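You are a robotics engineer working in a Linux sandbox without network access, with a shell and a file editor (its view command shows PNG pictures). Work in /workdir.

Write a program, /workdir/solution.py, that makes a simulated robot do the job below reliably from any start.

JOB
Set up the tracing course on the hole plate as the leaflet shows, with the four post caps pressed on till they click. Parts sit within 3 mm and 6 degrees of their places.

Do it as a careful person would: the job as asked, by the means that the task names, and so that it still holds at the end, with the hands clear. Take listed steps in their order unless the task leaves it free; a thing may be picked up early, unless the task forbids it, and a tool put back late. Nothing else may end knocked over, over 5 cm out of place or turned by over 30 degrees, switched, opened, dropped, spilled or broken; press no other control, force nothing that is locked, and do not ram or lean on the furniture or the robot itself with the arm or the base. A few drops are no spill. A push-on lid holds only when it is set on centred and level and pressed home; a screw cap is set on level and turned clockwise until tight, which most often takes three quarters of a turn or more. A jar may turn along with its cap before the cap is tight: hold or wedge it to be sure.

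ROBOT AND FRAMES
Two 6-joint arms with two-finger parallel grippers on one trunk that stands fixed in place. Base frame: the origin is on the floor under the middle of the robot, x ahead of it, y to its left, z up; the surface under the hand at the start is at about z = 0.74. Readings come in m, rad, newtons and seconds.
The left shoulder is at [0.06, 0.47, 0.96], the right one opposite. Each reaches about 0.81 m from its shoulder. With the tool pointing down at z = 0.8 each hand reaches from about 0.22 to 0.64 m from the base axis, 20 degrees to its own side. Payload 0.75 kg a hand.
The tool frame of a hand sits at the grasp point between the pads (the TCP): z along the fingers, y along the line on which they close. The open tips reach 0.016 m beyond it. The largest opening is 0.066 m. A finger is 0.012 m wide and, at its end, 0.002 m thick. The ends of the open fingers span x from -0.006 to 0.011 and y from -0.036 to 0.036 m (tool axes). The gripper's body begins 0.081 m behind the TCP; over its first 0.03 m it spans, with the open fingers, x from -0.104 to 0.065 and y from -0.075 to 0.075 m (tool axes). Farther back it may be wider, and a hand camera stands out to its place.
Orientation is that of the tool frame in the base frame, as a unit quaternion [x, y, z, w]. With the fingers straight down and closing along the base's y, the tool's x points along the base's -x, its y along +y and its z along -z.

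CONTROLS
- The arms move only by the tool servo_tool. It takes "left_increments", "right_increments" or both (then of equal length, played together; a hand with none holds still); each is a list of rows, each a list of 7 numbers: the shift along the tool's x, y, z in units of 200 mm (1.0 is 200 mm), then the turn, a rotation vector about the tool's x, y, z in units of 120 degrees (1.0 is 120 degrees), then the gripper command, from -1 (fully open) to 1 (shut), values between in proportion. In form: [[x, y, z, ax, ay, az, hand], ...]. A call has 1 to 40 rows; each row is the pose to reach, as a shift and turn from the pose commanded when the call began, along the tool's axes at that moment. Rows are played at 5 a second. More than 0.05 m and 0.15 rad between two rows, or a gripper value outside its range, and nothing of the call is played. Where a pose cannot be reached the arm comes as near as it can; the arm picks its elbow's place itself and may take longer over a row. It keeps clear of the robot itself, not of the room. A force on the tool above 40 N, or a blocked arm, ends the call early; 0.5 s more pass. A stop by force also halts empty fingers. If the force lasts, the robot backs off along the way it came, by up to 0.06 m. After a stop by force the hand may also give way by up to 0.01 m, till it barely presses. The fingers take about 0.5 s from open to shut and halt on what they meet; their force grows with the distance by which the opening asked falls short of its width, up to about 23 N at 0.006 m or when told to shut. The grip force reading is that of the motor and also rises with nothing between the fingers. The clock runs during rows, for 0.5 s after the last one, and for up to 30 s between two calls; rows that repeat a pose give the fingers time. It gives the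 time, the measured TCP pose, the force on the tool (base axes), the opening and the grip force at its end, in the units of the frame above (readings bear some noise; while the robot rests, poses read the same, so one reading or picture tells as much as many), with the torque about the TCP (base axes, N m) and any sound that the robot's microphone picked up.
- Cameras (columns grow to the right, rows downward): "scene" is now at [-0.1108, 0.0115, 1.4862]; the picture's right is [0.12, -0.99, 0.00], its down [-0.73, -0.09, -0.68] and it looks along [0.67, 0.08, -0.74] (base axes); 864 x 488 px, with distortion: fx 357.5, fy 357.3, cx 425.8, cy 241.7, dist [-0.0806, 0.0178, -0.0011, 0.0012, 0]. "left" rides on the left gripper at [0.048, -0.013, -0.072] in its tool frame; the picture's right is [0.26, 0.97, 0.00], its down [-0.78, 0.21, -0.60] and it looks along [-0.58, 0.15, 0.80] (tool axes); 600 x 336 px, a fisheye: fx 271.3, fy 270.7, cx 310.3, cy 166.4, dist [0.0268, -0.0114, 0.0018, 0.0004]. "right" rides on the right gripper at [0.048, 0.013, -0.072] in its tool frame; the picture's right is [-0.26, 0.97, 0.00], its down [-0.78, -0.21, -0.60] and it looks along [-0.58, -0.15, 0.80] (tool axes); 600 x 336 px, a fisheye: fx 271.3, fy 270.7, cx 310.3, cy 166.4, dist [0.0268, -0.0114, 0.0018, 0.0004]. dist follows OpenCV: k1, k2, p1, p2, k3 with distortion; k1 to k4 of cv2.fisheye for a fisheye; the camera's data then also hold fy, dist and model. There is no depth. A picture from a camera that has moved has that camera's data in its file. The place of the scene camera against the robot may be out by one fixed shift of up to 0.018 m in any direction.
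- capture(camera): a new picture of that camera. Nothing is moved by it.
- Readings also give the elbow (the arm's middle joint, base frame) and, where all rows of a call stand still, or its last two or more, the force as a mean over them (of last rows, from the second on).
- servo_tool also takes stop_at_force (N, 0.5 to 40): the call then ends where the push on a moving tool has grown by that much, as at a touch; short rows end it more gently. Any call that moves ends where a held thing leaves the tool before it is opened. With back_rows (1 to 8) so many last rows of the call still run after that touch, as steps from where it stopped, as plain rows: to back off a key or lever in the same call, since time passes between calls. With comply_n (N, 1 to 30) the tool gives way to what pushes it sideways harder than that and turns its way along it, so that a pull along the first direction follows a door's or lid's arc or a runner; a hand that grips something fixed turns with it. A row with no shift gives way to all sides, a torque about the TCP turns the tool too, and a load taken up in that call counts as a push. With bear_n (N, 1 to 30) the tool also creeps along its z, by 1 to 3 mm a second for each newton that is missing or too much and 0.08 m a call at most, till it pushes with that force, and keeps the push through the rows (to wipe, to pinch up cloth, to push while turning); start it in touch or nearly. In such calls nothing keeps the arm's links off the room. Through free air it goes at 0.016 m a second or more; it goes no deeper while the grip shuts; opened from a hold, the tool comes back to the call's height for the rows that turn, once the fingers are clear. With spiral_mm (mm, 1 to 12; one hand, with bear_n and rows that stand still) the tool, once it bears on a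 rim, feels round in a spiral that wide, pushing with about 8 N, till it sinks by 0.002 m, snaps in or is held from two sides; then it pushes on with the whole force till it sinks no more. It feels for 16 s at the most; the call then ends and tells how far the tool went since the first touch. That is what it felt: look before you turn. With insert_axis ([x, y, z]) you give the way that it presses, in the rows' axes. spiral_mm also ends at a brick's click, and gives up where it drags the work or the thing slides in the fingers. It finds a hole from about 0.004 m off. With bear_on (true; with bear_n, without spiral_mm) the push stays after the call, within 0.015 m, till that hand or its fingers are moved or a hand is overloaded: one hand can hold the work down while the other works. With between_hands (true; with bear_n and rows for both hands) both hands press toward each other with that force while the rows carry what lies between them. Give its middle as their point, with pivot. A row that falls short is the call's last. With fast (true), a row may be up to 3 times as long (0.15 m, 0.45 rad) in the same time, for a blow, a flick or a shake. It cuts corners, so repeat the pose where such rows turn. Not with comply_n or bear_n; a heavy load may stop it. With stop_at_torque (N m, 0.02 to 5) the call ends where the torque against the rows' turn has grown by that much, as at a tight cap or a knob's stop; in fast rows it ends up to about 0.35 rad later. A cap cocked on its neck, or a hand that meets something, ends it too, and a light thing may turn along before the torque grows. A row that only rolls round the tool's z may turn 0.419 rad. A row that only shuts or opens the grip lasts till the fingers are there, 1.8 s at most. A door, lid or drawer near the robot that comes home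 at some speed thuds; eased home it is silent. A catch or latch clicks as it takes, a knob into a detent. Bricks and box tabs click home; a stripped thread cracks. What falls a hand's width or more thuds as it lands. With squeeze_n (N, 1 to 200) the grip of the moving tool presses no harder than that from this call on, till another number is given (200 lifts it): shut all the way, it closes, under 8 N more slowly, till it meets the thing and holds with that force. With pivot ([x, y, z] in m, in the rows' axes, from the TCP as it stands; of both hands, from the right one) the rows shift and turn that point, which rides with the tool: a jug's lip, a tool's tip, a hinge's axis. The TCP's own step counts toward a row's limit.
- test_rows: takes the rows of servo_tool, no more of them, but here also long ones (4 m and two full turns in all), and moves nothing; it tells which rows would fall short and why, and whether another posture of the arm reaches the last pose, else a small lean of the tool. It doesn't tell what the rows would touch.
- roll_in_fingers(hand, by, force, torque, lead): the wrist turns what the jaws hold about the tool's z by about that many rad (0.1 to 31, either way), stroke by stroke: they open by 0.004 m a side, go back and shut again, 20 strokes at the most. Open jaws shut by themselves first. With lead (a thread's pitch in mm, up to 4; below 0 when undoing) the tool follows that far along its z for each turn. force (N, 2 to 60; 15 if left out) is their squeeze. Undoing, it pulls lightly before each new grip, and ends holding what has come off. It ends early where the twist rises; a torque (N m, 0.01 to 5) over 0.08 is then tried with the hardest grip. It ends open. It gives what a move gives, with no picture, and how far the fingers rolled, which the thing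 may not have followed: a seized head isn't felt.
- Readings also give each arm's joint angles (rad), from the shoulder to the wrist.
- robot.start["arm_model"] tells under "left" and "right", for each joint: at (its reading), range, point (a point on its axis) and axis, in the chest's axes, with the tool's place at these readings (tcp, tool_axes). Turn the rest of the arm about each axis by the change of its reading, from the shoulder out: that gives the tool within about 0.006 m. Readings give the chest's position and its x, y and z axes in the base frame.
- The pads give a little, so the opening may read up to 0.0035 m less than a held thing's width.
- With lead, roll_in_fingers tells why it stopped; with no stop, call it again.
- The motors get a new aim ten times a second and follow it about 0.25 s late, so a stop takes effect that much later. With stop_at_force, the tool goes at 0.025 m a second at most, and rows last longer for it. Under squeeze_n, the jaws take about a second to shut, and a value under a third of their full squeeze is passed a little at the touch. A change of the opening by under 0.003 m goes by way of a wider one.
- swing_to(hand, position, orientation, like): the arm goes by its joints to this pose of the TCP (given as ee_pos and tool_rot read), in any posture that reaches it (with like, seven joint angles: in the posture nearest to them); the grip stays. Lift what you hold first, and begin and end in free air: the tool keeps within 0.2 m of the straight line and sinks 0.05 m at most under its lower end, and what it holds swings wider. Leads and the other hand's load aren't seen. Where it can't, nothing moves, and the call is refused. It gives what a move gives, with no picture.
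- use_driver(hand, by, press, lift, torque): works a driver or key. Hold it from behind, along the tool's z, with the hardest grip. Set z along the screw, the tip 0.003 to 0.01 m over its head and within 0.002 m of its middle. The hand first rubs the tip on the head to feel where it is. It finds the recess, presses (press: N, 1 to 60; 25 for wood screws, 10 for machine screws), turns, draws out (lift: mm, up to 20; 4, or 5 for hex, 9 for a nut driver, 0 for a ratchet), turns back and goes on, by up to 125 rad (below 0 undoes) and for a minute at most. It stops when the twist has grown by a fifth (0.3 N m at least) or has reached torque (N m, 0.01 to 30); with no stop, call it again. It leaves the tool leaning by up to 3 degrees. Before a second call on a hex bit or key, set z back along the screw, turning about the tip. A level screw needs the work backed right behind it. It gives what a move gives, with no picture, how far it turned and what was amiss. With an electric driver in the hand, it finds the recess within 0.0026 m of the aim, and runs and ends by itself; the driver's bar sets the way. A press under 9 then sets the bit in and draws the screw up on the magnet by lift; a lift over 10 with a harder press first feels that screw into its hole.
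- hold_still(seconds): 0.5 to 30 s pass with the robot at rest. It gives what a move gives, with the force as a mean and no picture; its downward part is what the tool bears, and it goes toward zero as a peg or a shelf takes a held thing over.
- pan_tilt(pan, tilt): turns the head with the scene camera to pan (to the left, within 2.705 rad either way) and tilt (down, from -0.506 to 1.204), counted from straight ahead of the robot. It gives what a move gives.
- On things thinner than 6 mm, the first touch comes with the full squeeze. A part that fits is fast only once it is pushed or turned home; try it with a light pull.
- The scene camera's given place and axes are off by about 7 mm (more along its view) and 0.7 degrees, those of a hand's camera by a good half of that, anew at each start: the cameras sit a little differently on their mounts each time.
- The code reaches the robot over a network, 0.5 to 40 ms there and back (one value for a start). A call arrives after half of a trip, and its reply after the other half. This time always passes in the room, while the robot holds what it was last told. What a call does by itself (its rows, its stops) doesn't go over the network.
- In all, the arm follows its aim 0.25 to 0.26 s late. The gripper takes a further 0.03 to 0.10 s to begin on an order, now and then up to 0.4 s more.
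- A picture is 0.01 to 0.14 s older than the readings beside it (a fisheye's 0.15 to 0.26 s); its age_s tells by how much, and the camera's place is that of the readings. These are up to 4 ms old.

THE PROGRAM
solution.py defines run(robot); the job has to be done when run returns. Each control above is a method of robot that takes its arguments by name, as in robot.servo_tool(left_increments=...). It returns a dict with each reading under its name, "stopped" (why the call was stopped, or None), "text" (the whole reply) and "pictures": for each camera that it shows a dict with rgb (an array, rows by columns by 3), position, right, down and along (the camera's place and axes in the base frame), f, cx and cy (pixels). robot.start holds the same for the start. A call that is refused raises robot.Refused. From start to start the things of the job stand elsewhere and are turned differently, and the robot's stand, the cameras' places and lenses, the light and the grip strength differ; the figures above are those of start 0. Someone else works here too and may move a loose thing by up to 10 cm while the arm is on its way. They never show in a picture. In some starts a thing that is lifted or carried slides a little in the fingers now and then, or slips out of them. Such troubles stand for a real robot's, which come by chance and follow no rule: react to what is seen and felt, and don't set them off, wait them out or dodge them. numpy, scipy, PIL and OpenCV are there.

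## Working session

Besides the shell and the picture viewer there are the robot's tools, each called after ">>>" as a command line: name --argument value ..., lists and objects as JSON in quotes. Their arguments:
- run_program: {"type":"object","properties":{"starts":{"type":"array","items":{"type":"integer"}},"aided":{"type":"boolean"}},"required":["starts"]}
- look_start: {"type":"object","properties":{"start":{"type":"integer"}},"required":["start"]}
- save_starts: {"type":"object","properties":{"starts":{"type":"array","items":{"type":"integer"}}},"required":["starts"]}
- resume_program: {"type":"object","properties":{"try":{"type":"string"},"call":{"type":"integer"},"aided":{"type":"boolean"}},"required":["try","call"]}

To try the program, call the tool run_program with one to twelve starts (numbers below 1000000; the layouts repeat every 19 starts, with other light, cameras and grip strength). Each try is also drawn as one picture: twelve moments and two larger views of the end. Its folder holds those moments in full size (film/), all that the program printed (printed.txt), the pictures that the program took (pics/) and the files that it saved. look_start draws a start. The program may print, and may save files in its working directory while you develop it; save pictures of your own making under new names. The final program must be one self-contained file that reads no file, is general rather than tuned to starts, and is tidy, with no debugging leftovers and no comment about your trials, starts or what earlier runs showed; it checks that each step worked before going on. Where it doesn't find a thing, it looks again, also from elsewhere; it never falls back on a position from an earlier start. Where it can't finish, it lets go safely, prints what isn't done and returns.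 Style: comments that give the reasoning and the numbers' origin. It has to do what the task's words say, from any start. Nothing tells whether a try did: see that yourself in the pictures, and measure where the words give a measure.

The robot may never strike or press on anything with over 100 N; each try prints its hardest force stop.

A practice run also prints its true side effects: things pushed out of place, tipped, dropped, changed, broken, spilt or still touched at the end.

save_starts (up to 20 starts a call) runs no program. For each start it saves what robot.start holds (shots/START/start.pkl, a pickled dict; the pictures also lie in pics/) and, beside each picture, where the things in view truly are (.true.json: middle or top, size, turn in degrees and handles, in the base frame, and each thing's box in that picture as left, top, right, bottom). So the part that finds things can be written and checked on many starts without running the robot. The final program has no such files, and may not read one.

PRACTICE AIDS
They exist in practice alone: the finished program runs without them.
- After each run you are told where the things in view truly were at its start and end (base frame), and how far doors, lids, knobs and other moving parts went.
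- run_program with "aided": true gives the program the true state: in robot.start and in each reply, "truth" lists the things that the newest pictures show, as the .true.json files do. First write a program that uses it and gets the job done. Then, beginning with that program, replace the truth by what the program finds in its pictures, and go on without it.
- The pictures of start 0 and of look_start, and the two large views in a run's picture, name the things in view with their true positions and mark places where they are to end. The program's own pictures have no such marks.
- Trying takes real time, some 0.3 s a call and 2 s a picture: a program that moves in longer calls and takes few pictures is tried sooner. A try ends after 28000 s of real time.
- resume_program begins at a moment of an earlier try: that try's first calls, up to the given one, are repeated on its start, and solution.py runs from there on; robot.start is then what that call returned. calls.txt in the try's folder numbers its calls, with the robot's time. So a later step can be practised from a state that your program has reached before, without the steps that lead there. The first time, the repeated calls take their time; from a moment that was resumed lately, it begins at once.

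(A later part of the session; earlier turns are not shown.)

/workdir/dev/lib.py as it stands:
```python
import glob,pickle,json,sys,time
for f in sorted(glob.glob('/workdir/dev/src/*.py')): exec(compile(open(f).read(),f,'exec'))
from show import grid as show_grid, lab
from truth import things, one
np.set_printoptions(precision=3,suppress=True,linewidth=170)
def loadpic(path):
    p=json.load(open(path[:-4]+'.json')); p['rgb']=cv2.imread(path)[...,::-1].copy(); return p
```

```bash
cd /workdir; ls runs/023_start58 runs/023_start58/film; sed -n 1,12p /tmp/mon.txt; awk '/Mem:/{print $3}' /tmp/mon.txt | sort -n | tail -1; pkill -f "seq 1 400"; for s in 58 60 62 64 67 68 72 73 74 75; do tail -1 runs/023_start$s/log.txt; done
```

```text
runs/023_start58:
calls.txt
film
film.png
log.txt
out.pkl
pics
printed.txt
solution.py

runs/023_start58/film:
00_0s.png
01_60s.png
02_116s.png
03_210s.png
04_324s.png
05_494s.png
06_795s.png
07_979s.png
08_1215s.png
09_1502s.png
10_1847s.png
11_2242s.png
00:53:30
Mem:            3987         348        3494          13         372        3638
  RSS CMD
12296 /process_api --firecracker-init --addr 0.0.0.0:2024 --max-ws-buffer-size 32768 --block-local-c
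 4172 sh -c for i in $(seq 1 400); do date +%T; free -m | sed -n 2p; ps -eo rss,cmd --sort=-rss | he
00:53:45
Mem:            3987         346        3496          13         373        3641
  RSS CMD
12312 /process_api --firecracker-init --addr 0.0.0.0:2024 --max-ws-buffer-size 32768 --block-local-c
 4172 sh -c for i in $(seq 1 400); do date +%T; free -m | sed -n 2p; ps -eo rss,cmd --sort=-rss | he
3483
end t=2242 real 3874 cpu 282
end t=1100 real 1909 cpu 150
end t=1631 real 2803 cpu 214
end t=1389 real 2333 cpu 262
end t=1093 real 2034 cpu 162
end t=1285 real 2207 cpu 226
end t=1482 real 2388 cpu 218
end t=3361 real 6554 cpu 426
end t=1431 real 2490 cpu 226
end t=1297 real 2260 cpu 195
```

View /workdir/runs/023_start58/film.png

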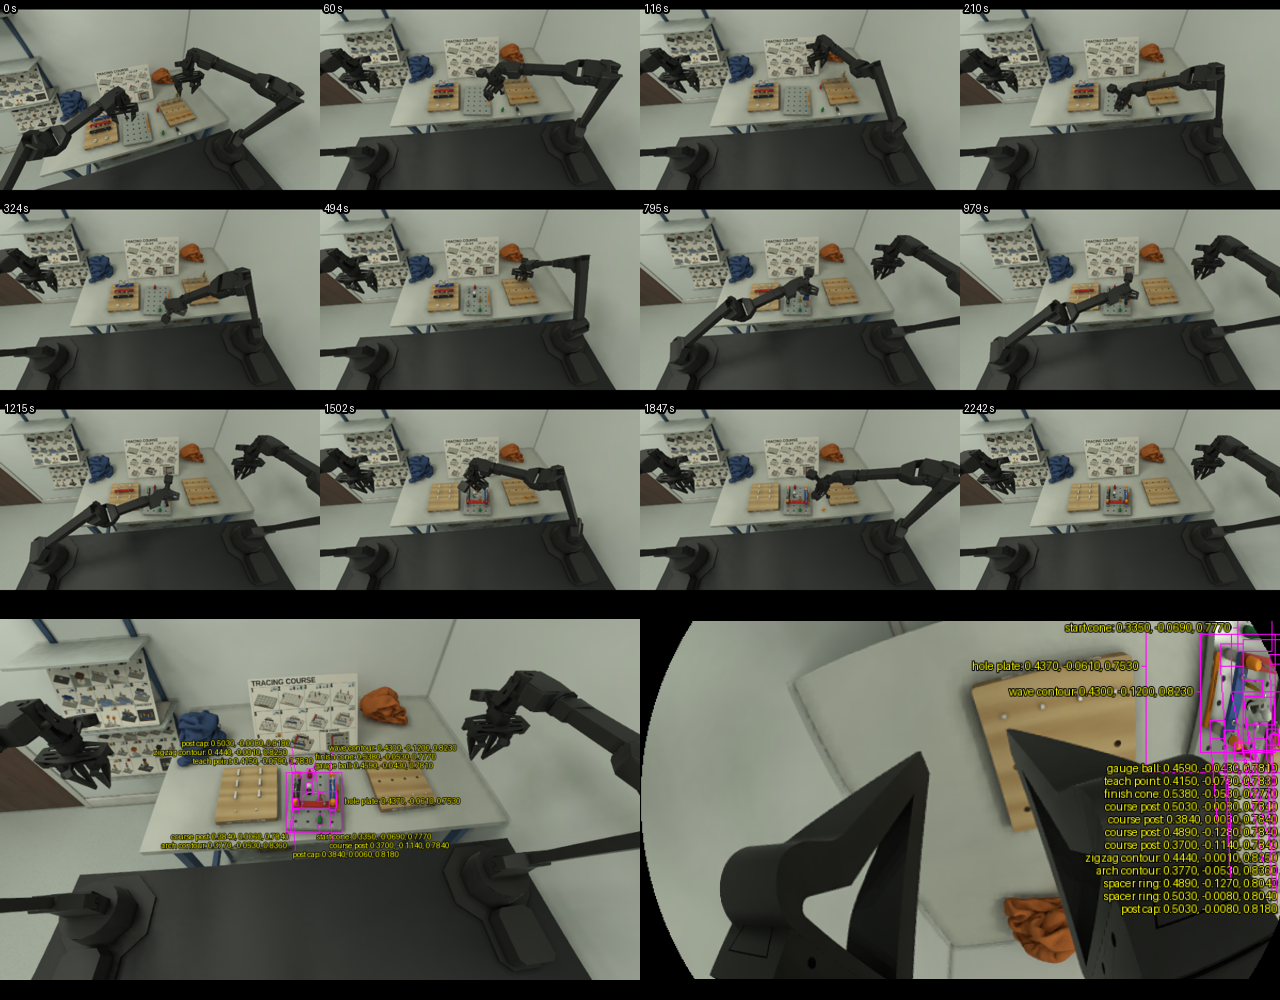

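```bash
cd /workdir/runs; grep -v "settle rot" 023_start58/log.txt | awk '/^t=.*wave/{p=1} p' | cut -c1-260 | sed -n 1,75p
```

```text
t=617 wave contour at B1-E1 left tilt 35 turn 165 pad [35.5  0.  27. ] cost 3.7 from [581 177 768] to [ 428 -119  792] q [  15   58   51   36   75 -102] [ 67  61  40 -30  56  57] open [19. 19.]
    #91 spot [-1.2 -2.2 -1. ] [ 0.4  0.9 -0.6] 0.67
    #92 spot [-0.4 -0.1 -0. ] [-0.5  0.2  0. ] 0.59
    #93 spot [-0.   0.6  0.2] [-0.5 -0.1  0.1] 0.59
    #94 inhand [-1.8 -0.2  4.2] [0.6 2.5 0.6] 0.74 gap 3.8
    #94 plate (array([ 0.5, -0.5]), 0.03, 7)
    #95 inhand [-0.1 -0.  -0. ] [-0.2  0.1 -0. ] 0.74 gap 3.8
    #95 seat [-0.8 -0.1  0.4] holes 7 nb [0.1 0.3 0.2]
      feel True #102 aim [0. 0.] swing 8 [-0.1,-2.1,-1.2;3.9,4.3|-1] [-0.2,-1.1,-0.6;5.2,-2.0|-0] [0.6,-1.0,-0.3;-0.7,-6.6|1] [-0.8,0.5,0.7;1.0,-5.4|-2] ~[1.9,-0.9,-2.6;-4.3,-11.0|-4] [0.2,-2.1,-1.6;-4.2,-12.2|-2] ~[1.7,-2.0,-2.8;-15.3,-22.2|-2]
      press aim [ 1.7 -2.4 -2.5] got [-0.  -0.8  2.4] sink 28.0 rot [-1.8  3.5 -0.8] F [-3  7  9] 1.0,-2.7,15.5|1 -0.0,-1.0,11.2|-1 0.2,-1.2,7.7|0 1.2,-2.5,5.0|2 1.8,-2.1,4.8|-1 1.6,-1.8,4.9|2 1.8,-2.2,4.7|3 1.5,-1.8,4.9|8
    #103 inhand [-0.1 -0.1  0.3] [0.9 0.4 0.6] 0.63 gap 4.0
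    #104 inhand [-0.9  0.1  0.8] [-0.   1.5 -0.3] 0.77 gap 3.5
    #104 seat [-0.6 -0.6  0.8] holes 6 nb [0.1 0.3 0.3]
      feel False #105 aim [-0.4 -0. ] swing 13 [-0.9,-0.6,-2.7;6.7,-2.5|-1]
    #106 inhand [-0.2  1.3  1.1] [-0.1  1.3 -2.1] 0.77 gap 3.7
    #106 seat [-0.4 -0.2  0.2] holes 5 nb [0.  0.1 0.3]
      feel False #107 aim [0.  0.4] swing 7 [8.3,-9.6,0.5;-21.3,9.0|2]
    #108 inhand [-4.1 -2.2  2.2] [3.2 7.  5.1] 0.71 gap 3.7
    #108 seat [-1.1 -0.5  0.4] holes 5 nb [-0.1  0.4  0.4]
      feel False #110 aim [-0.   0.4] swing 14 [0.3,-0.4,-1.2;-2.1,-2.4|-2] [-2.5,3.2,2.0;4.1,-5.2|-1]
    #111 inhand [ 1.4  1.6 -2.3] [-1.9 -3.6 -4. ] 0.78 gap 3.7
    #111 seat [-0.6 -0.4  0.4] holes 7 nb [0.1 0.2 0.2]
      feel True #116 aim [-0.   0.4] swing 8 [0.0,2.2,-2.2;2.8,0.9|-1] [0.1,2.4,0.4;4.3,1.4|0] [-0.8,2.2,0.8;4.5,0.7|0] [0.9,1.2,-0.8;-3.5,-5.5|-6] [1.4,-1.2,-3.1;-9.0,-10.3|-5]
      press aim [ 1.4 -2.2 -2.5] got [-0.2 -0.4  0.6] sink 28.0 rot [-0.8  1.1 -0.8] F [  5 -11  10] -0.3,-0.7,16.3|-2 -0.2,-0.8,11.7|-2 0.1,-0.8,7.8|-2 0.8,-0.5,4.0|-2 0.2,-1.0,3.3|-3 0.5,-1.2,3.2|-1 0.2,0.1,3.4|3 1.4,-1.9,3.1|5
    #117 inhand [-0.4  0.1  2.4] [1.5 2.7 0.5] 0.61 gap 3.8
    #118 inhand [-1.4  0.7  0.5] [ 0.3  1.9 -0.7] 0.76 gap 3.7
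    #118 seat [-0.7 -0.2  0.5] holes 7 nb [0.1 0.2 0.2]
      feel False #119 aim [-0.   0.8] swing 13 [-4.2,-11.6,3.6;-8.9,2.4|0]
    #120 inhand [ 0.3 -0.6  0.6] [0.4 0.6 0.6] 0.67 gap 3.7
    #120 seat [-0.9  0.1  0.3] holes 4 nb [0.1 0.2 0.1]
      feel False #123 aim [-0.   0.8] swing 15 [-0.5,1.1,0.5;7.6,-0.4|1] [0.5,2.3,-0.3;4.5,-3.1|1] [-0.4,2.2,-0.1;4.9,-3.8|1]
    #124 inhand [-0.8 -0.3  2.4] [1.1 3.3 1.1] 0.71 gap 3.7
    #124 seat [-0.7  0.2  0.3] holes 5 nb [0.1 0.2 0.2]
!! MISHAP the wave contour does not sit in the fingers as it should
      put_back aim [-115.5 -310.   -27.6] got [-116.  -309.4  -23.6] sink 28.0 rot [  1.    0.7 -83.7] F [11 -2  9] 0.7,-0.5,9.4|-3 1.2,-0.7,8.9|-0 -0.4,-0.1,4.0|-1 -0.2,-0.2,4.0|1 0.1,-0.4,3.9|1 0.4,-0.5,4.0|6
    #140 plate (array([0.2, 0.1]), -0.11, 7)
    #139 plate (array([0.1, 1.8]), -0.03, 7)
    #141 plate (array([-0.3, -1.1]), -0.08, 7)
    #138 plate None
survey #142 plate [436.2 -59.6 762. ] -7.0 front 0.290 back 0.624 boards [([494.9, -382.6], 2), ([489.6, 177.6], -1)]
    arch c [527, 178, 767]; wave c [578, 175, 768]; cap [416, -460, 779]L; cap [416, -412, 762]; cap [412, -362, 761]; cap [410, -312, 761]; ring [403, 213, 761]; ring [402, 143, 763]
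t=884 wave contour at B1-E1 left tilt 35 turn 165 pad [35.5  0.  27. ] cost 4.5 from [578 175 768] to [ 429 -119  792] q [  15   61   46   35   79 -103] [ 67  61  40 -29  56  57] open [19. 19.]
    #142 spot [-0.9 -1.5 -0.6] [ 0.5  0.4 -0.3] 0.67
    #143 spot [ 0.1 -0.2 -0. ] [-0.7 -0.1  0.1] 0.60
    #144 inhand [ 0.4  0.1 -0.3] [ 0.6  0.2 -0.7] 0.74 gap 3.8
    #144 plate (array([-0.3, -0.2]), 0.13, 7)
    #145 inhand [-0.   0.1 -0. ] [ 0.3 -0.  -0.1] 0.74 gap 3.8
    #145 seat [-0.7 -0.1  0.3] holes 7 nb [0.1 0.2 0.2]
      feel True #149 aim [0. 0.] swing 4 [-0.8,-3.1,0.4;7.5,1.8|1] [-0.4,-0.3,-0.3;1.7,2.8|-1] [0.2,0.2,-0.0;-0.6,0.9|-1] [0.5,0.6,-0.1;2.0,-0.6|0] ~[2.1,-1.1,-2.1;-5.3,-5.7|-4]
      press aim [ 2.1 -1.6 -2.5] got [0.7 0.1 0.6] sink 28.0 rot [ 0.3  0.5 -0.6] F [  4 -12  11] -0.3,0.1,21.4|-2 -0.3,-1.2,17.7|-1 -0.2,-1.6,11.6|1 0.2,-1.0,3.5|-1 1.3,-2.9,3.1|-0 1.1,-2.1,3.2|0 1.2,-1.7,3.2|-1 0.8,-0.7,3.4|3 0.8,-1.3,3.1|4 1.2,-1.8,3.1|6
    #150 inhand [-1.1  0.5  2.3] [ 0.2  3.3 -0.2] 0.63 gap 3.8
    #151 inhand [-1.3  2.4  1.7] [-1.1  2.8 -3.9] 0.73 gap 3.8
    #151 seat [-0.8 -0.2  0.7] holes 5 nb [0.2 0.3 0.3]
!! MISHAP the wave contour does not sit in the fingers as it should
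      put_back aim [-112.8 -308.7  -28.1] got [-113.1 -308.   -24.3] sink 28.0 rot [  1.   -0.1 -87.7] F [-7  4  8] -1.1,0.3,10.9|-1 -1.4,0.3,5.8|-0 -0.2,-0.3,3.7|1 0.3,-0.7,3.8|4
    #159 plate (array([-0.5,  1. ]), -0.03, 6)
    #160 plate (array([ 0.3, -0.2]), -0.09, 7)
    #158 plate (array([-0.7,  1. ]), 0.1, 3)
    #161 plate (array([ 0.7, -0.7]), 0.02, 2)
survey #170 plate [435.5 -58.7 762. ] -6.9 front 0.290 back 0.625 boards [([496.1, -383.5], 2), ([491.2, 177.0], -1)]
    arch c [526, 177, 769]; wave c [577, 173, 769]; cap [416, -460, 778]L; cap [415, -412, 761]; cap [413, -362, 761]; cap [410, -312, 761]; ring [403, 213, 761]; ring [403, 142, 763]
t=1052 wave contour at B1-E1 left tilt 35 turn 165 pad [35.5  0.  27. ] cost 5.2 from [577 173 769] to [ 428 -118  792] q [  15   62   43   35   81 -104] [ 67  61  41 -30  56  58] open [19. 19.]
    #170 spot [ 0.2  0.8 -0.7] [ 0.3  0.5 -0.2] 0.65
    #171 spot [-0.4 -1.  -1.4] [-0.7 -0.2  0.2] 0.57
    #172 inhand [ 0.1 -0.6 -0.4] [-0.1 -0.4  0.5] 0.76 gap 3.8
    #172 plate (array([ 0.5, -1. ]), 0.02, 7)
    #173 inhand [-0.   0.  -0.2] [-0.1 -0.1 -0.1] 0.77 gap 3.8
    #173 seat [-1.  -0.   0.5] holes 7 nb [0.1 0.3 0.4]
      feel False #179 aim [0. 0.] swing 11 [-0.9,7.8,-3.5;4.2,-1.3|-2] [-1.5,4.9,-0.4;8.4,-2.1|-1] [0.8,0.6,0.3;4.3,6.3|-0] [-1.0,0.8,-0.4;2.7,4.1|0] [-0.1,0.2,0.1;1.1,2.5|1] [-0.4,0.5,-0.2;0.6,-0.0|1] [-0.7,1.1,1.3;1.2,-0.5|2] ~[0.3,0.1,-2.6;3.2,-13.4|-2]
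    #180 inhand [-1.   0.8  0.4] [ 0.1  1.  -1.1] 0.76 gap 3.9
    #180 seat [-0.1 -0.4  0.4] holes 5 nb [0.  0.1 0.3]
      feel False #184 aim [-0.4 -1.6] swing 6 [0.2,-0.5,-1.7;2.8,-1.2|-1] [0.1,0.3,-0.8;1.7,-1.6|-4] [2.3,-1.2,-6.0;-7.8,-0.9|-4] [0.7,-0.1,-3.0;-13.9,-1.3|-2]
    #185 inhand [-0.1 -0.4 -0.2] [-0.6 -0.   0.1] 0.79 gap 3.9
    #185 seat [-0.3 -1.1  1. ] holes 7 nb [0.2 0.3 0.1]
      feel False #186 aim [ 0.  -0.8] swing 8 [0.9,-0.0,-2.4;-17.7,-1.5|0]
```

```bash
cd /workdir/runs; grep -v "settle rot" 023_start58/log.txt | awk '/^t=.*cap at/{p=1} p' | grep -v "plate (" | cut -c1-230 | sed -n 1,95p
```

```text
t=1436 cap at E4 right tilt 25 turn 0 pad [ 0.  0. 12.] cost 1.0 from [ 410 -312  762] to [502  -6 809] q [ 31  19 130 -55  15  83] [ 52  58  42 -21  64  56] open [32. 32.]
    #221 spot [ 1.9  0.1 -0.1] [0. 0. 0.] 0.79
    #222 spot [ 0.3 -0.6 -0.1] [0. 0. 0.] 0.80
    #223 inhand [ 0.8  0.4 -1. ] [-0.1 -0.  -0. ] 0.72 gap 16.8
    #224 inhand [-0.3 -0.1  0.2] [-0.5  0.1  0. ] 0.77 gap 16.8
    #224 seat [ 0.7 -0.6 -0.2] holes 5 nb [ 0.3 -0.4  0.5]
      feel_in aim [0. 0. 5.] got [-0.4 -0.7  4.7] sink 11.0 rot [-1.2  0.8 -0.8] F [-3 -4  2] 0.9,1.3,4.5|-4 0.2,-0.2,3.5|-2 -0.4,-0.7,-0.3|-2
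      >> 1470.2 ['heard: snap']
      press aim [-0.4 -0.7 -2.5] got [ 1.  -0.1 -0.2] sink 11.0 rot [-0.7  0.5 -1.7] F [1 0 5] 0.2,-0.1,3.3|-1 1.5,0.6,2.3|1
      click aim [-0.4 -0.7 -8. ] got [ 1.  -0.1 -0.2] sink 11.0 rot [-0.7  0.5 -1.7] F [1 0 5] 
    #225 seat [ 0.5 -0.4 -0.5] holes 5 nb [ 0.5 -0.6 -0.1]
    #225 check True [0.  0.3 0. ]
t=1479 cap at B4 right tilt -5 turn 0 pad [ 0.  0. 12.] cost 0.7 from [ 413 -362  762] to [383   8 809] q [ 17  26 111   0  48  -3] [ 58  58  40  -5  83 -75] open [32. 32.]
    #226 spot [-1.2  2.  -0. ] [0. 0. 0.] 0.77
    #227 spot [ 1.4 -1.4  0.1] [0. 0. 0.] 0.80
    #228 spot [-0.3  0.1  0.1] [0. 0. 0.] 0.81
    #229 inhand [-0.1  0.6  0.9] [-0.   0.3  0. ] 0.55 gap 16.4
    #230 inhand [ 0.2 -0.  -0.6] [-0.1  0.5 -0. ] 0.64 gap 16.4
    #230 seat [-0.1 -0.7 -1.3] holes 1 nb [ 0.  -0.4 -1.6]
      feel_in aim [0. 0. 5.] got [-0.2  0.3  2.9] sink 11.0 rot [ 1.2  0.8 -0.2] F [1 0 2] 0.3,-0.3,4.4|-2 1.4,1.9,4.3|0 -0.1,-0.3,-2.1|-1
      >> 1513.6 ['heard: snap']
      press aim [-0.2  0.3 -2.5] got [ 0.3 -0.6  1.1] sink 11.0 rot [ 0.9  0.7 -0.3] F [4 5 8] 0.3,0.9,3.6|2
      click aim [-0.2  0.3 -8. ] got [ 0.3 -0.6  1.1] sink 11.0 rot [ 0.9  0.7 -0.3] F [4 5 8] 
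    #231 seat [ 0.2  0.1 -0.7] holes 5 nb [ 0.7  0.4 -1.2]
    #231 check True [-1.  -2.2  0. ]
t=1521 cap at E1 right tilt 5 turn 0 pad [ 0.  0. 10.] cost 0.1 from [ 415 -412  762] to [ 487 -128  809] q [  9  21 122   0  32  -1] [39 44 66 -1 64  6] open [32. 32.]
    #232 spot [ 1.   1.4 -0. ] [0. 0. 0.] 0.81
    #233 spot [-0.1 -0.7  0.1] [0. 0. 0.] 0.79
    #234 inhand [ 0.6  0.3 -0.7] [-0.   0.1  0. ] 0.77 gap 16.9
    #235 inhand [-0.2  0.   0.3] [-0.1  0.1  0. ] 0.76 gap 16.9
    #235 seat [-0.2 -0.5  0.6] holes 4 nb [ 0.1 -0.4 -0.4]
      feel_in aim [0. 0. 5.] got [ 0.3 -0.5  5.2] sink 11.0 rot [-0.3  1.1 -0. ] F [0 0 3] -1.4,-0.4,3.8|-1 -0.1,0.5,2.3|0 0.5,-0.3,0.2|1
      >> 1549.9 ['heard: snap']
      press aim [ 0.3 -0.5 -2.5] got [ 0.4 -0.3 -0.9] sink 11.0 rot [-0.3  1.5 -0.2] F [-8 -6  3] -0.0,0.3,1.6|0
      click aim [ 0.3 -0.5 -8. ] got [ 0.4 -0.3 -0.9] sink 11.0 rot [-0.3  1.5 -0.2] F [-8 -6  3] 
    #236 seat [-0.2 -0.3  0.7] holes 6 nb [-0.1 -0.2 -0.1]
    #236 check True [1.9 2.4 0. ]
t=1556 stage cap right tilt 130 turn 0 pad [ 0.  0. 10.] cost 4.3 from [ 416 -460  780] to [ 341 -230  749] q [-8 52 78 17 97 17] [  23   38  108   43   60 -143] open [32. 32.]
    #237 spot [ 3.5 -2.4 -0.2] [0. 0. 0.] 0.65
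    #238 spot [-0.7  0.2 -0.7] [0. 0. 0.] 0.71
    #239 inhand [0.8 0.9 1.5] [-0.1 -0.2  0. ] 0.65 gap 16.9
      press aim [ 2.5  0.  -0. ] got [-0.5 -1.6 -0.1] sink 0.0 rot [ 0.9  0.2 -0.4] F [-4 -3  8] 1.2,0.7,3.4|2 1.2,1.1,3.0|6
    #240 spot [0.8 3.  0. ] [-0. -0. -1.] 0.62
    #240 check True [0.8 3.  0. ]
t=1611 cap at B1 right tilt 48 turn 0 pad [ 0.  0. 12.] cost 2.5 from [ 342 -227  749] to [ 370 -111  809] q [ 64  39 109 -47  60 -35] [  60   23  122 -102   27  131] open [32. 32.]
    #241 spot [-0.7 -2.6 -0. ] [0.  0.  0.2] 0.66
    #242 spot [ 1.  -1.9 -0.1] [-0.  -0.  -0.1] 0.62
    #243 inhand [ 4.4  0.5 -2.4] [-0.  -0.2  0. ] 0.53 gap 16.7
    #243 plate None
    #244 inhand [-0.5 -1.3  0.1] [ 0.  -0.1  0. ] 0.54 gap 16.1
    #244 seat [ 0.7 -1.7 -0.1] holes 1 nb [0.6 0.1 0.2]
      feel_in aim [0. 0. 5.] got [2.1 0.4 9.5] sink 11.0 rot [-0.5  0.3 -0.8] F [-1 -1 12] 0.2,0.4,7.2|2 0.2,0.2,4.7|5 1.8,1.2,4.5|9~
    #245 inhand [ 3.5  0.2 -1.7] [-0.1 -0.2  0. ] 0.67 gap 16.1
    #245 seat [ 0.9 -1.7 -0.2] holes 1 nb [ 0.9 -0.2 -0.1]
      feel_in aim [-0.4 -0.   5. ] got [2.9 1.2 8.2] sink 11.0 rot [-0.6  0.  -0.2] F [ 1  0 10] -0.2,0.7,5.3|-0 0.8,2.1,3.4|2 0.9,1.4,3.1|4 2.6,2.4,3.2|6~
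    #246 inhand [ 0.2 -0.8 -0. ] [-0.1 -0.2 -0. ] 0.59 gap 16.1
    #246 seat [ 0.9 -1.9 -0.6] holes 0 nb [ 0.8 -0.6 -0.4]
      feel_in aim [-0.4 -0.   5. ] got [-1.4 -0.7  3.3] sink 11.0 rot [-0.2  0.5 -0.5] F [-2 -3  3] -0.6,-2.1,2.7|0 -0.6,-1.1,-1.7|-1
      press aim [-1.4 -0.7 -2.5] got [-1.2 -0.5 -2.2] sink 11.0 rot [-0.4  0.5 -0.5] F [-2 -2  4] 0.2,0.9,0.8|-1 0.1,0.3,0.3|-1
      click aim [-1.4 -0.7 -8. ] got [-0.5  0.8 -3.5] sink 11.0 rot [-1.9  0.5 -2.1] F [-7 -2 29] 0.6,1.4,6.0|3 0.9,3.1,5.8|5~ -0.4,1.8,5.4|8~ -0.3,1.4,5.2|12~ -0.2,1.9,4.7|15~ -0.3,1.5,4.5|19~ 0.2,1.8,4.5|22~
    #247 plate None
    #247 seat [ 0.1 -1.4 -0.6] holes 0 nb [ 0.1 -1.4 -0.6]
    #247 check False [0. 0. 0.]
!! MISHAP the cap is not home
survey #264 plate [435.9 -58.8 762. ] -6.8 front 0.290 back 0.625 boards [([495.5, -381.8], 2), ([490.4, 177.8], 0)]
    cap [369, -111, 809]
t=1768 cap at B1 right tilt 10 turn 0 pad [ 0.  0. 12.] cost 0.3 from [ 369 -111  809] to [ 369 -111  809] q [50 28 96 -2 46  7] [50 28 96 -2 46  7] open [32. 32.]
    #264 spot [-4.7 -5.3 -0. ] [0. 0. 0.] 0.44
t=1773 cap at B1 right tilt 10 turn 0 pad [ 0.  0. 10.] cost 0.3 from [ 364 -116  809] to [ 369 -111  809] q [49 27 98  1 45 -5] [50 28 96 -2 45  7] open [32. 32.]
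    #265 spot [-0.1 -1.7 -0. ] [0. 0. 0.] 0.43
    #266 spot [-2.7 -1.6 -0. ] [0. 0. 0.] 0.30
!! MISHAP the cap is not between the fingers
survey #283 plate [436.3 -59.6 762. ] -6.9 front 0.290 back 0.624 boards [([494.4, -382.3], 2), ([490.2, 177.7], -1)]
    cap [365, -119, 809]
t=1842 cap at B1 right tilt 25 turn 0 pad [ 0.  0. 12.] cost 0.4 from [ 365 -119  809] to [ 370 -112  809] q [ 48  21 113   6  22 -10] [ 48  22 111   5  22  -9] open [32. 32.]
    #283 spot [-1.6 -1.4 -0.1] [0. 0. 0.] 0.39
    #284 spot [-1.6 -1.4 -0. ] [0. 0. 0.] 0.19
!! MISHAP the cap is not between the fingers
survey #301 plate [436.5 -59.1 762. ] -7.0 front 0.290 back 0.623 boards [([494.2, -382.3], 2), ([489.6, 177.6], -1)]
    cap [363, -120, 809]
t=1912 cap at B1 right tilt -5 turn 0 pad [ 0.  0. 14.] cost 0.8 from [ 363 -120  809] to [ 370 -111  809] q [49 35 83  0 67 -4] [47 33 87  6 60 91] open [32. 32.]
    #301 spot [3.6 5.5 0.1] [0. 0. 0.] 0.42
t=1918 cap at B1 right tilt 10 turn 0 pad [ 0.  0. 10.] cost 1.0 from [ 367 -114  809] to [ 370 -111  809] q [49 28 98  1 45 -5] [50 28 96 -2 45  8] open [32. 32.]
    #302 spot [-2.2 -3.6 -0.1] [0. 0. 0.] 0.42
    #303 spot [-2.3 -1.9 -0.1] [0. 0. 0.] 0.30
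!! MISHAP the cap is not between the fingers
survey #320 plate [435.7 -59.  762. ] -6.9 front 0.290 back 0.625 boards [([495.5, -382.7], 2), ([490.9, 177.2], -1)]
    cap [364, -118, 809]
t=1985 cap at B1 right tilt -5 turn 0 pad [ 0.  0. 14.] cost 0.9 from [ 364 -118  809] to [ 369 -111  809] q [49 35 83  1 67  6] [47 33 87  6 60 91] open [32. 32.]
    #320 spot [3.1 3.4 0.1] [0. 0. 0.] 0.42
    #321 spot [-0.4  0.5  0. ] [0. 0. 0.] 0.36
!! MISHAP the cap is not between the fingers
survey #338 plate [435.7 -59.  762. ] -6.8 front 0.288 back 0.625 boards [([495.6, -381.8], 2), ([490.0, 177.9], 0)]
    cap [367, -114, 809]
t=2053 cap at B1 right tilt 25 turn 0 pad [ 0.  0. 12.] cost 1.2 from [ 367 -114  809] to [ 369 -111  809] q [ 48  22 111   6  22 -10] [ 48  22 111   5  22  -9] open [32. 32.]
```

```bash
cd /workdir/runs; grep -v "settle rot" 023_start58/log.txt | awk '/^t=2053/{p=1} p' | grep -v "plate (" | cut -c1-230 | sed -n 1,50p; cd ../dev; python3 rv.py 023_start58 237 247
```

```text
t=2053 cap at B1 right tilt 25 turn 0 pad [ 0.  0. 12.] cost 1.2 from [ 367 -114  809] to [ 369 -111  809] q [ 48  22 111   6  22 -10] [ 48  22 111   5  22  -9] open [32. 32.]
    #338 spot [-4.7 -6.6 -0.2] [0. 0. 0.] 0.32
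!! MISHAP the cap is not where it was
survey #355 plate [435.9 -59.2 762. ] -6.9 front 0.290 back 0.624 boards [([494.5, -382.3], 2), ([490.1, 177.7], -1)]
    cap [343, -235, 749]L
t=2122 cap at B1 right tilt 48 turn 0 pad [ 0.  0. 12.] cost 3.1 from [ 343 -235  749] to [ 369 -112  809] q [ 63  39 110 -48  59 -35] [  60   23  122 -102   27  131] open [32. 32.]
    #355 spot [-1.2 -1.5 -0. ] [-0.  -0.   0.4] 0.70
    #356 spot [ 0.2 -1.6 -0.1] [ 0.   0.  -2.2] 0.77
    #357 inhand [ 2.3  0.7 -1.2] [ 0.  -0.7  0. ] 0.66 gap 16.6
    #357 plate None
    #358 inhand [-0.9  0.1  0.3] [ 0.1 -0.3 -0. ] 0.74 gap 16.6
    #358 seat [ 0.6 -1.3 -0.1] holes 1 nb [ 0.5 -0.1 -0. ]
      feel_in aim [0. 0. 5.] got [0.4 0.4 5.1] sink 11.0 rot [-0.1 -0.1 -0.4] F [-1 -1  2] 0.0,1.3,7.0|2 0.1,0.6,1.2|0 0.2,0.5,0.1|1
      >> 2164.3 ['heard: snap']
      press aim [ 0.4  0.4 -2.5] got [1.4 0.  0. ] sink 11.0 rot [-0.7 -0.2 -0.1] F [-3 -5 10] 0.3,-0.1,3.6|3 1.1,0.1,2.5|8
      click aim [ 0.4  0.4 -8. ] got [1.4 0.  0. ] sink 11.0 rot [-0.7 -0.2 -0.1] F [-3 -5 10] 
    #359 plate None
    #359 seat [ 0.4 -0.7 -0.3] holes 2 nb [ 0.4 -0.7 -0.3]
    #359 check True [0. 0. 0.]
survey #376 plate [436.1 -58.4 762. ] -6.8 front 0.290 back 0.623 boards [([494.3, -382.2], 2), ([489.9, 177.8], -1)]
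    
    review arch contour 0.57
    review wave contour 0.45
    review zigzag contour 0.44
    review start cone 0.66
    review finish cone 0.55
    review gauge ball 0.41
    review teach point 0.34
    review cap 0.64
    review cap 0.65
    review cap 0.69
    review ring 0.35
    review ring 0.37
    review cap 0.61
end t=2242 real 3874 cpu 282
```

View /tmp/g.png

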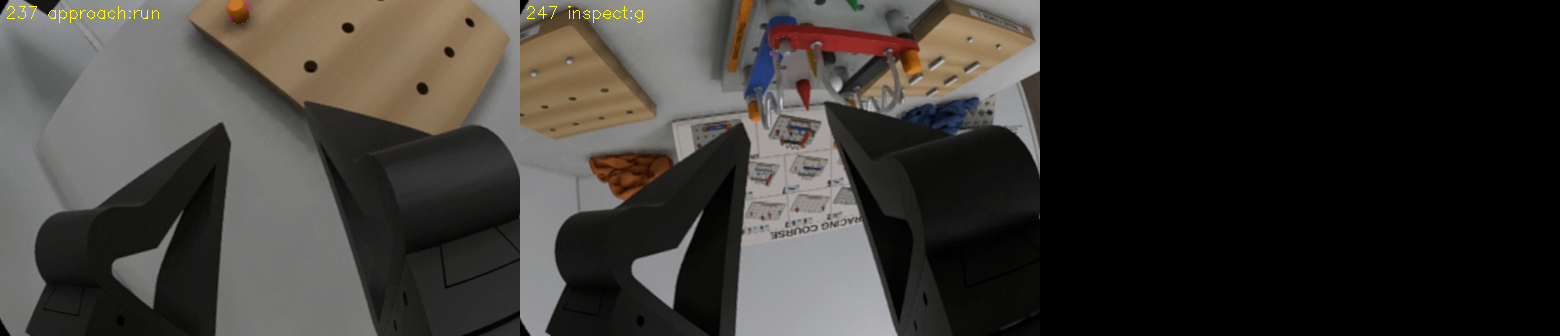

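```bash
cd /workdir/runs; for s in 60 62 64 67 68 72 73 74 75; do echo == $s; grep -A1 "^survey" 023_start$s/log.txt | grep -o "[a-z ]* \[[-0-9, ]*\]L" | sort | uniq -c | head -5; done; grep -v "settle rot" 023_start73/log.txt | grep -E "^t=|MISHAP|^    [a-z]" | cut -c1-200 | sed -n 1,60p
```

```text
== 60
== 62
== 64
      1  finish [442, -170, 750]L
      1  finish [628, -484, 749]L
== 67
== 68
== 72
== 73
      1  cap [401, -260, 778]L
      1  cap [401, -260, 779]L
      1  cap [402, -260, 777]L
      3  cap [402, -260, 778]L
      1  cap [497, 68, 749]L
== 74
== 75
      1  cap [340, -193, 748]L
      1  cap [340, -194, 748]L
      1  start  [325, -197, 750]L
    arch c [511, 211, 769]; wave c [565, 198, 768]; zigzag [457, 222, 770]; start  [640, -385, 740]; finish [490, -524, 740]; gauge  [341, -301, 749]L; teach  [304, -230, 740]; cap [400, -410, 761]; c
t=126 start cone at A2 right tilt 35 turn 0 pad [ 0.   0.  25.5] cost 1.0 from [ 640 -385  740] to [586 -12 748] q [ 20  63  48 -37  73 102] [42 64 45 -4 37  7] open [34. 34.]
t=234 finish cone at F3 right tilt 20 turn 0 pad [ 0.  0. 23.] cost 0.0 from [ 490 -524  740] to [ 427 -141  748] q [ -7  26 117  -4  17   7] [ 43  33 102  -4  25   8] open [34. 34.]
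t=270 stage gauge ball right tilt -80 turn 0 pad [ 0.  0. 23.] cost 3.3 from [ 341 -301  750] to [368  58 750] q [ 37  18 136 -20  19  56] [61 56 57 -3 57 18] open [34. 34.]
t=188 gauge ball at D3 left tilt 48 turn 0 pad [ 0.  0. 23.] cost 1.0 from [370  59 750] to [ 498 -103  748] q [ 70  64  53 -38  85 -54] [53 64 50  0 18  0] open [34. 34.]
t=314 teach point at C2 right tilt 15 turn 0 pad [ 0.  0. 23.] cost 0.1 from [ 304 -230  740] to [516 -47 748] q [ 40  18 132  24  18 -52] [42 58 50  2 57 -6] open [34. 34.]
t=413 post at B1 right tilt 30 turn 0 pad [ 0.  0. 38.] cost 0.4 from [ 562 -262  748] to [532   5 748] q [ 27  36  95 -33  25  54] [45 58 52  2 40 -4] open [32. 32.]
t=453 post at B4 right tilt 20 turn 0 pad [ 0.  0. 33.] cost 0.2 from [ 562 -312  748] to [ 588 -102  748] q [ 23  38  88 -21  40  57] [35 59 48  1 54 -3] open [32. 32.]
t=490 post at E1 right tilt 10 turn 0 pad [ 0.  0. 33.] cost 0.1 from [ 561 -362  748] to [425 -51 748] q [ 10  40  84   9  49 -45] [49 46 72  0 53  2] open [32. 32.]
t=523 post at E4 right tilt 20 turn 0 pad [ 0.  0. 33.] cost 0.0 from [ 560 -412  748] to [ 481 -157  748] q [ 6 33 99  3 28 -6] [38 36 93 -7 31 16] open [32. 32.]
t=375 stage zigzag contour left tilt 10 turn -165 pad [35.5  0.  21. ] cost 1.9 from [457 222 770] to [335  44 740] q [ 24  31  99  13  45 -73] [ 53  36  96   6  39 -26] open [19. 19.]
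t=582 zigzag contour at B4-E4 right tilt 10 turn 0 pad [0.  0.  7.5] cost 1.1 from [334  43 740] to [ 534 -129  792] q [ 60  56  58   7  58 -34] [36 50 59 -2 61  9] open [36. 36.]
!! MISHAP the zigzag contour does not go in
    arch c [511, 211, 768]; wave c [564, 198, 770]; zigzag [335, 43, 738]; cap [400, -410, 761]; cap [401, -309, 762]; cap [401, -360, 761]; cap [402, -260, 778]L; ring [399, 271, 761]; ring [382, 205
t=1580 zigzag contour at B4-E4 right tilt 25 turn 0 pad [0.  0.  7.5] cost 1.7 from [335  43 741] to [ 534 -129  792] q [ 57  49  77  24  35 -51] [37 41 80 -7 34 15] open [36. 36.]
t=1556 wave contour at B1-E1 left tilt 30 turn 150 pad [35.5  0.  21. ] cost 3.2 from [564 198 770] to [478 -23 792] q [ 42  58  50 -31  74  98] [ 61  59  44 -28  63  68] open [19. 19.]
!! MISHAP the wave contour does not sit in the fingers as it should
    arch c [511, 210, 771]; cap [400, -410, 761]; cap [401, -310, 763]; cap [400, -360, 762]; cap [402, -260, 778]L; ring [383, 204, 762]; wave c [572, 196, 770]
t=1822 stage wave contour left tilt 10 turn 0 pad [0.  0.  7.5] cost 1.6 from [572 196 770] to [335  44 740] q [ 25  58  49  12  71 -92] [ 55  42  87   8  43 -41] open [36. 36.]
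t=1879 wave contour at B1-E1 right tilt 15 turn 0 pad [0.  0.  7.5] cost 1.1 from [333  46 741] to [478 -23 792] q [ 59  52  66  11  48 -37] [49 54 53 -6 59 24] open [36. 36.]
t=1919 arch contour at B1-B4 left tilt 45 turn 165 pad [35.5  0.  27. ] cost 4.1 from [511 210 771] to [560 -49 800] q [ 48  59  54 -41  87 120] [ 37  57  51  42  42 -65] open [19. 19.]
!! MISHAP the arch contour does not sit in the fingers as it should
    arch c [511, 211, 769]; cap [400, -409, 762]; cap [401, -310, 762]; cap [400, -359, 762]; cap [402, -260, 778]L; ring [382, 204, 762]; ring [398, 273, 762]
t=2142 arch contour at B1-B4 left tilt 45 turn 165 pad [35.5  0.  27. ] cost 4.8 from [511 211 769] to [560 -48 800] q [ 48  59  54 -41  87 120] [ 37  57  52  43  42 -65] open [19. 19.]
t=2275 ring at E1 left tilt 20 turn 0 pad [0.  0.  7.8] cost 1.9 from [382 204 762] to [426 -53 800] q [ 39  24 121   1  16  -1] [ 59  59  42 -13  63  41] open [34. 34.]
t=2318 stage ring left tilt 10 turn 0 pad [0.  0.  7.8] cost 0.3 from [398 273 762] to [332  24 740] q [ 30  23 118   0  28   0] [58 44 83  0 43 -2] open [34. 34.]
t=2188 ring at E4 right tilt 0 turn 0 pad [0.  0.  7.8] cost 1.2 from [330  24 740] to [ 480 -157  800] q [61 59 53  0 69  1] [37 44 69  0 67 -1] open [34. 34.]
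t=2405 stage cap right tilt 130 turn 0 pad [ 0.  0. 10.] cost 4.7 from [ 402 -260  780] to [ 332 -165  749] q [ 52  47  91 -42  78 -36] [  34   31  125   92   32 -141] open [32. 32.]
!! MISHAP the cap is not between the fingers
    cap [400, -410, 762]; cap [401, -310, 762]; cap [401, -360, 762]; cap [401, -260, 778]L
t=2526 stage cap right tilt 130 turn 0 pad [ 0.  0. 10.] cost 5.4 from [ 401 -260  780] to [ 332 -165  749] q [ 52  47  91 -42  78 -36] [  34   31  125   92   32 -141] open [32. 32.]
!! MISHAP the cap is not between the fingers
    cap [400, -410, 762]; cap [401, -309, 762]; cap [401, -360, 762]; cap [402, -260, 777]L
t=2650 stage cap right tilt -130 turn 0 pad [ 0.  0. 10.] cost 4.3 from [ 402 -260  780] to [315 -45 749] q [  18   54   74   28   95 -151] [ 49  38 110  90  25  57] open [32. 32.]
t=2626 cap at B1 left tilt 52 turn 0 pad [ 0.  0. 12.] cost 2.1 from [318 -38 749] to [531   5 809] q [55 43 95 66 23 86] [ 32  59  53  59  54 -91] open [32. 32.]
!! MISHAP the cap is not home
    cap [400, -410, 762]; cap [401, -310, 762]; cap [400, -360, 762]; cap [532, 4, 809]
t=2949 cap at B1 left tilt 35 turn 0 pad [ 0.  0. 12.] cost 1.3 from [532   4 809] to [532   4 809] q [ 37  57  48  31  53 -59] [ 37  57  48  31  53 -59] open [32. 32.]
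t=2985 cap at B1 left tilt 35 turn 0 pad [ 0.  0. 12.] cost 1.1 from [528  13 809] to [532   4 809] q [ 41  49  63  21  36 -36] [ 37  57  48  31  53 -59] open [32. 32.]
!! MISHAP the cap was not there for the fingers to take
    cap [399, -410, 762]; cap [401, -309, 763]; cap [400, -359, 763]; cap [497, 68, 749]L
t=3030 stage cap left tilt 110 turn 0 pad [ 0.  0. 10.] cost 3.5 from [497  68 749] to [339  30 749] q [43 53 67 -4 41 10] [ 51  48  76  24  56 -98] open [32. 32.]
t=3104 cap at B1 left tilt 52 turn 0 pad [ 0.  0. 12.] cost 2.5 from [339  30 749] to [532   4 809] q [ 72  64  51 -33  85 -55] [ 32  59  53  59  54 -91] open [32. 32.]
t=3069 cap at B4 right tilt -40 turn 0 pad [ 0.  0. 14.] cost 5.3 from [ 401 -309  762] to [ 588 -105  809] q [26 50 75 -2 95 -3] [  37   44   78  -17   20 -157] open [32. 27.]
t=3216 cap at E1 right tilt 5 turn 0 pad [ 0.  0. 10.] cost 0.1 from [ 400 -359  762] to [426 -50 809] q [ 18  21 122   0  32  -2] [49 46 63  0 66  2] open [32. 32.]
t=3256 cap at E4 right tilt 5 turn 0 pad [ 0.  0. 10.] cost 0.1 from [ 399 -410  762] to [ 481 -157  809] q [ 10  19 125   0  31   0] [37 40 75  0 60 -1] open [32. 32.]
    review arch contour 0.50
    review zigzag contour 0.52
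    review start cone 0.50
    review finish cone 0.62
    review gauge ball 0.66
    review teach point 0.36
    review cap 0.65
    review cap 0.45
    review cap 0.64
    review ring 0.39
    review wave contour 0.42
    review ring 0.37
    review cap 0.68
```

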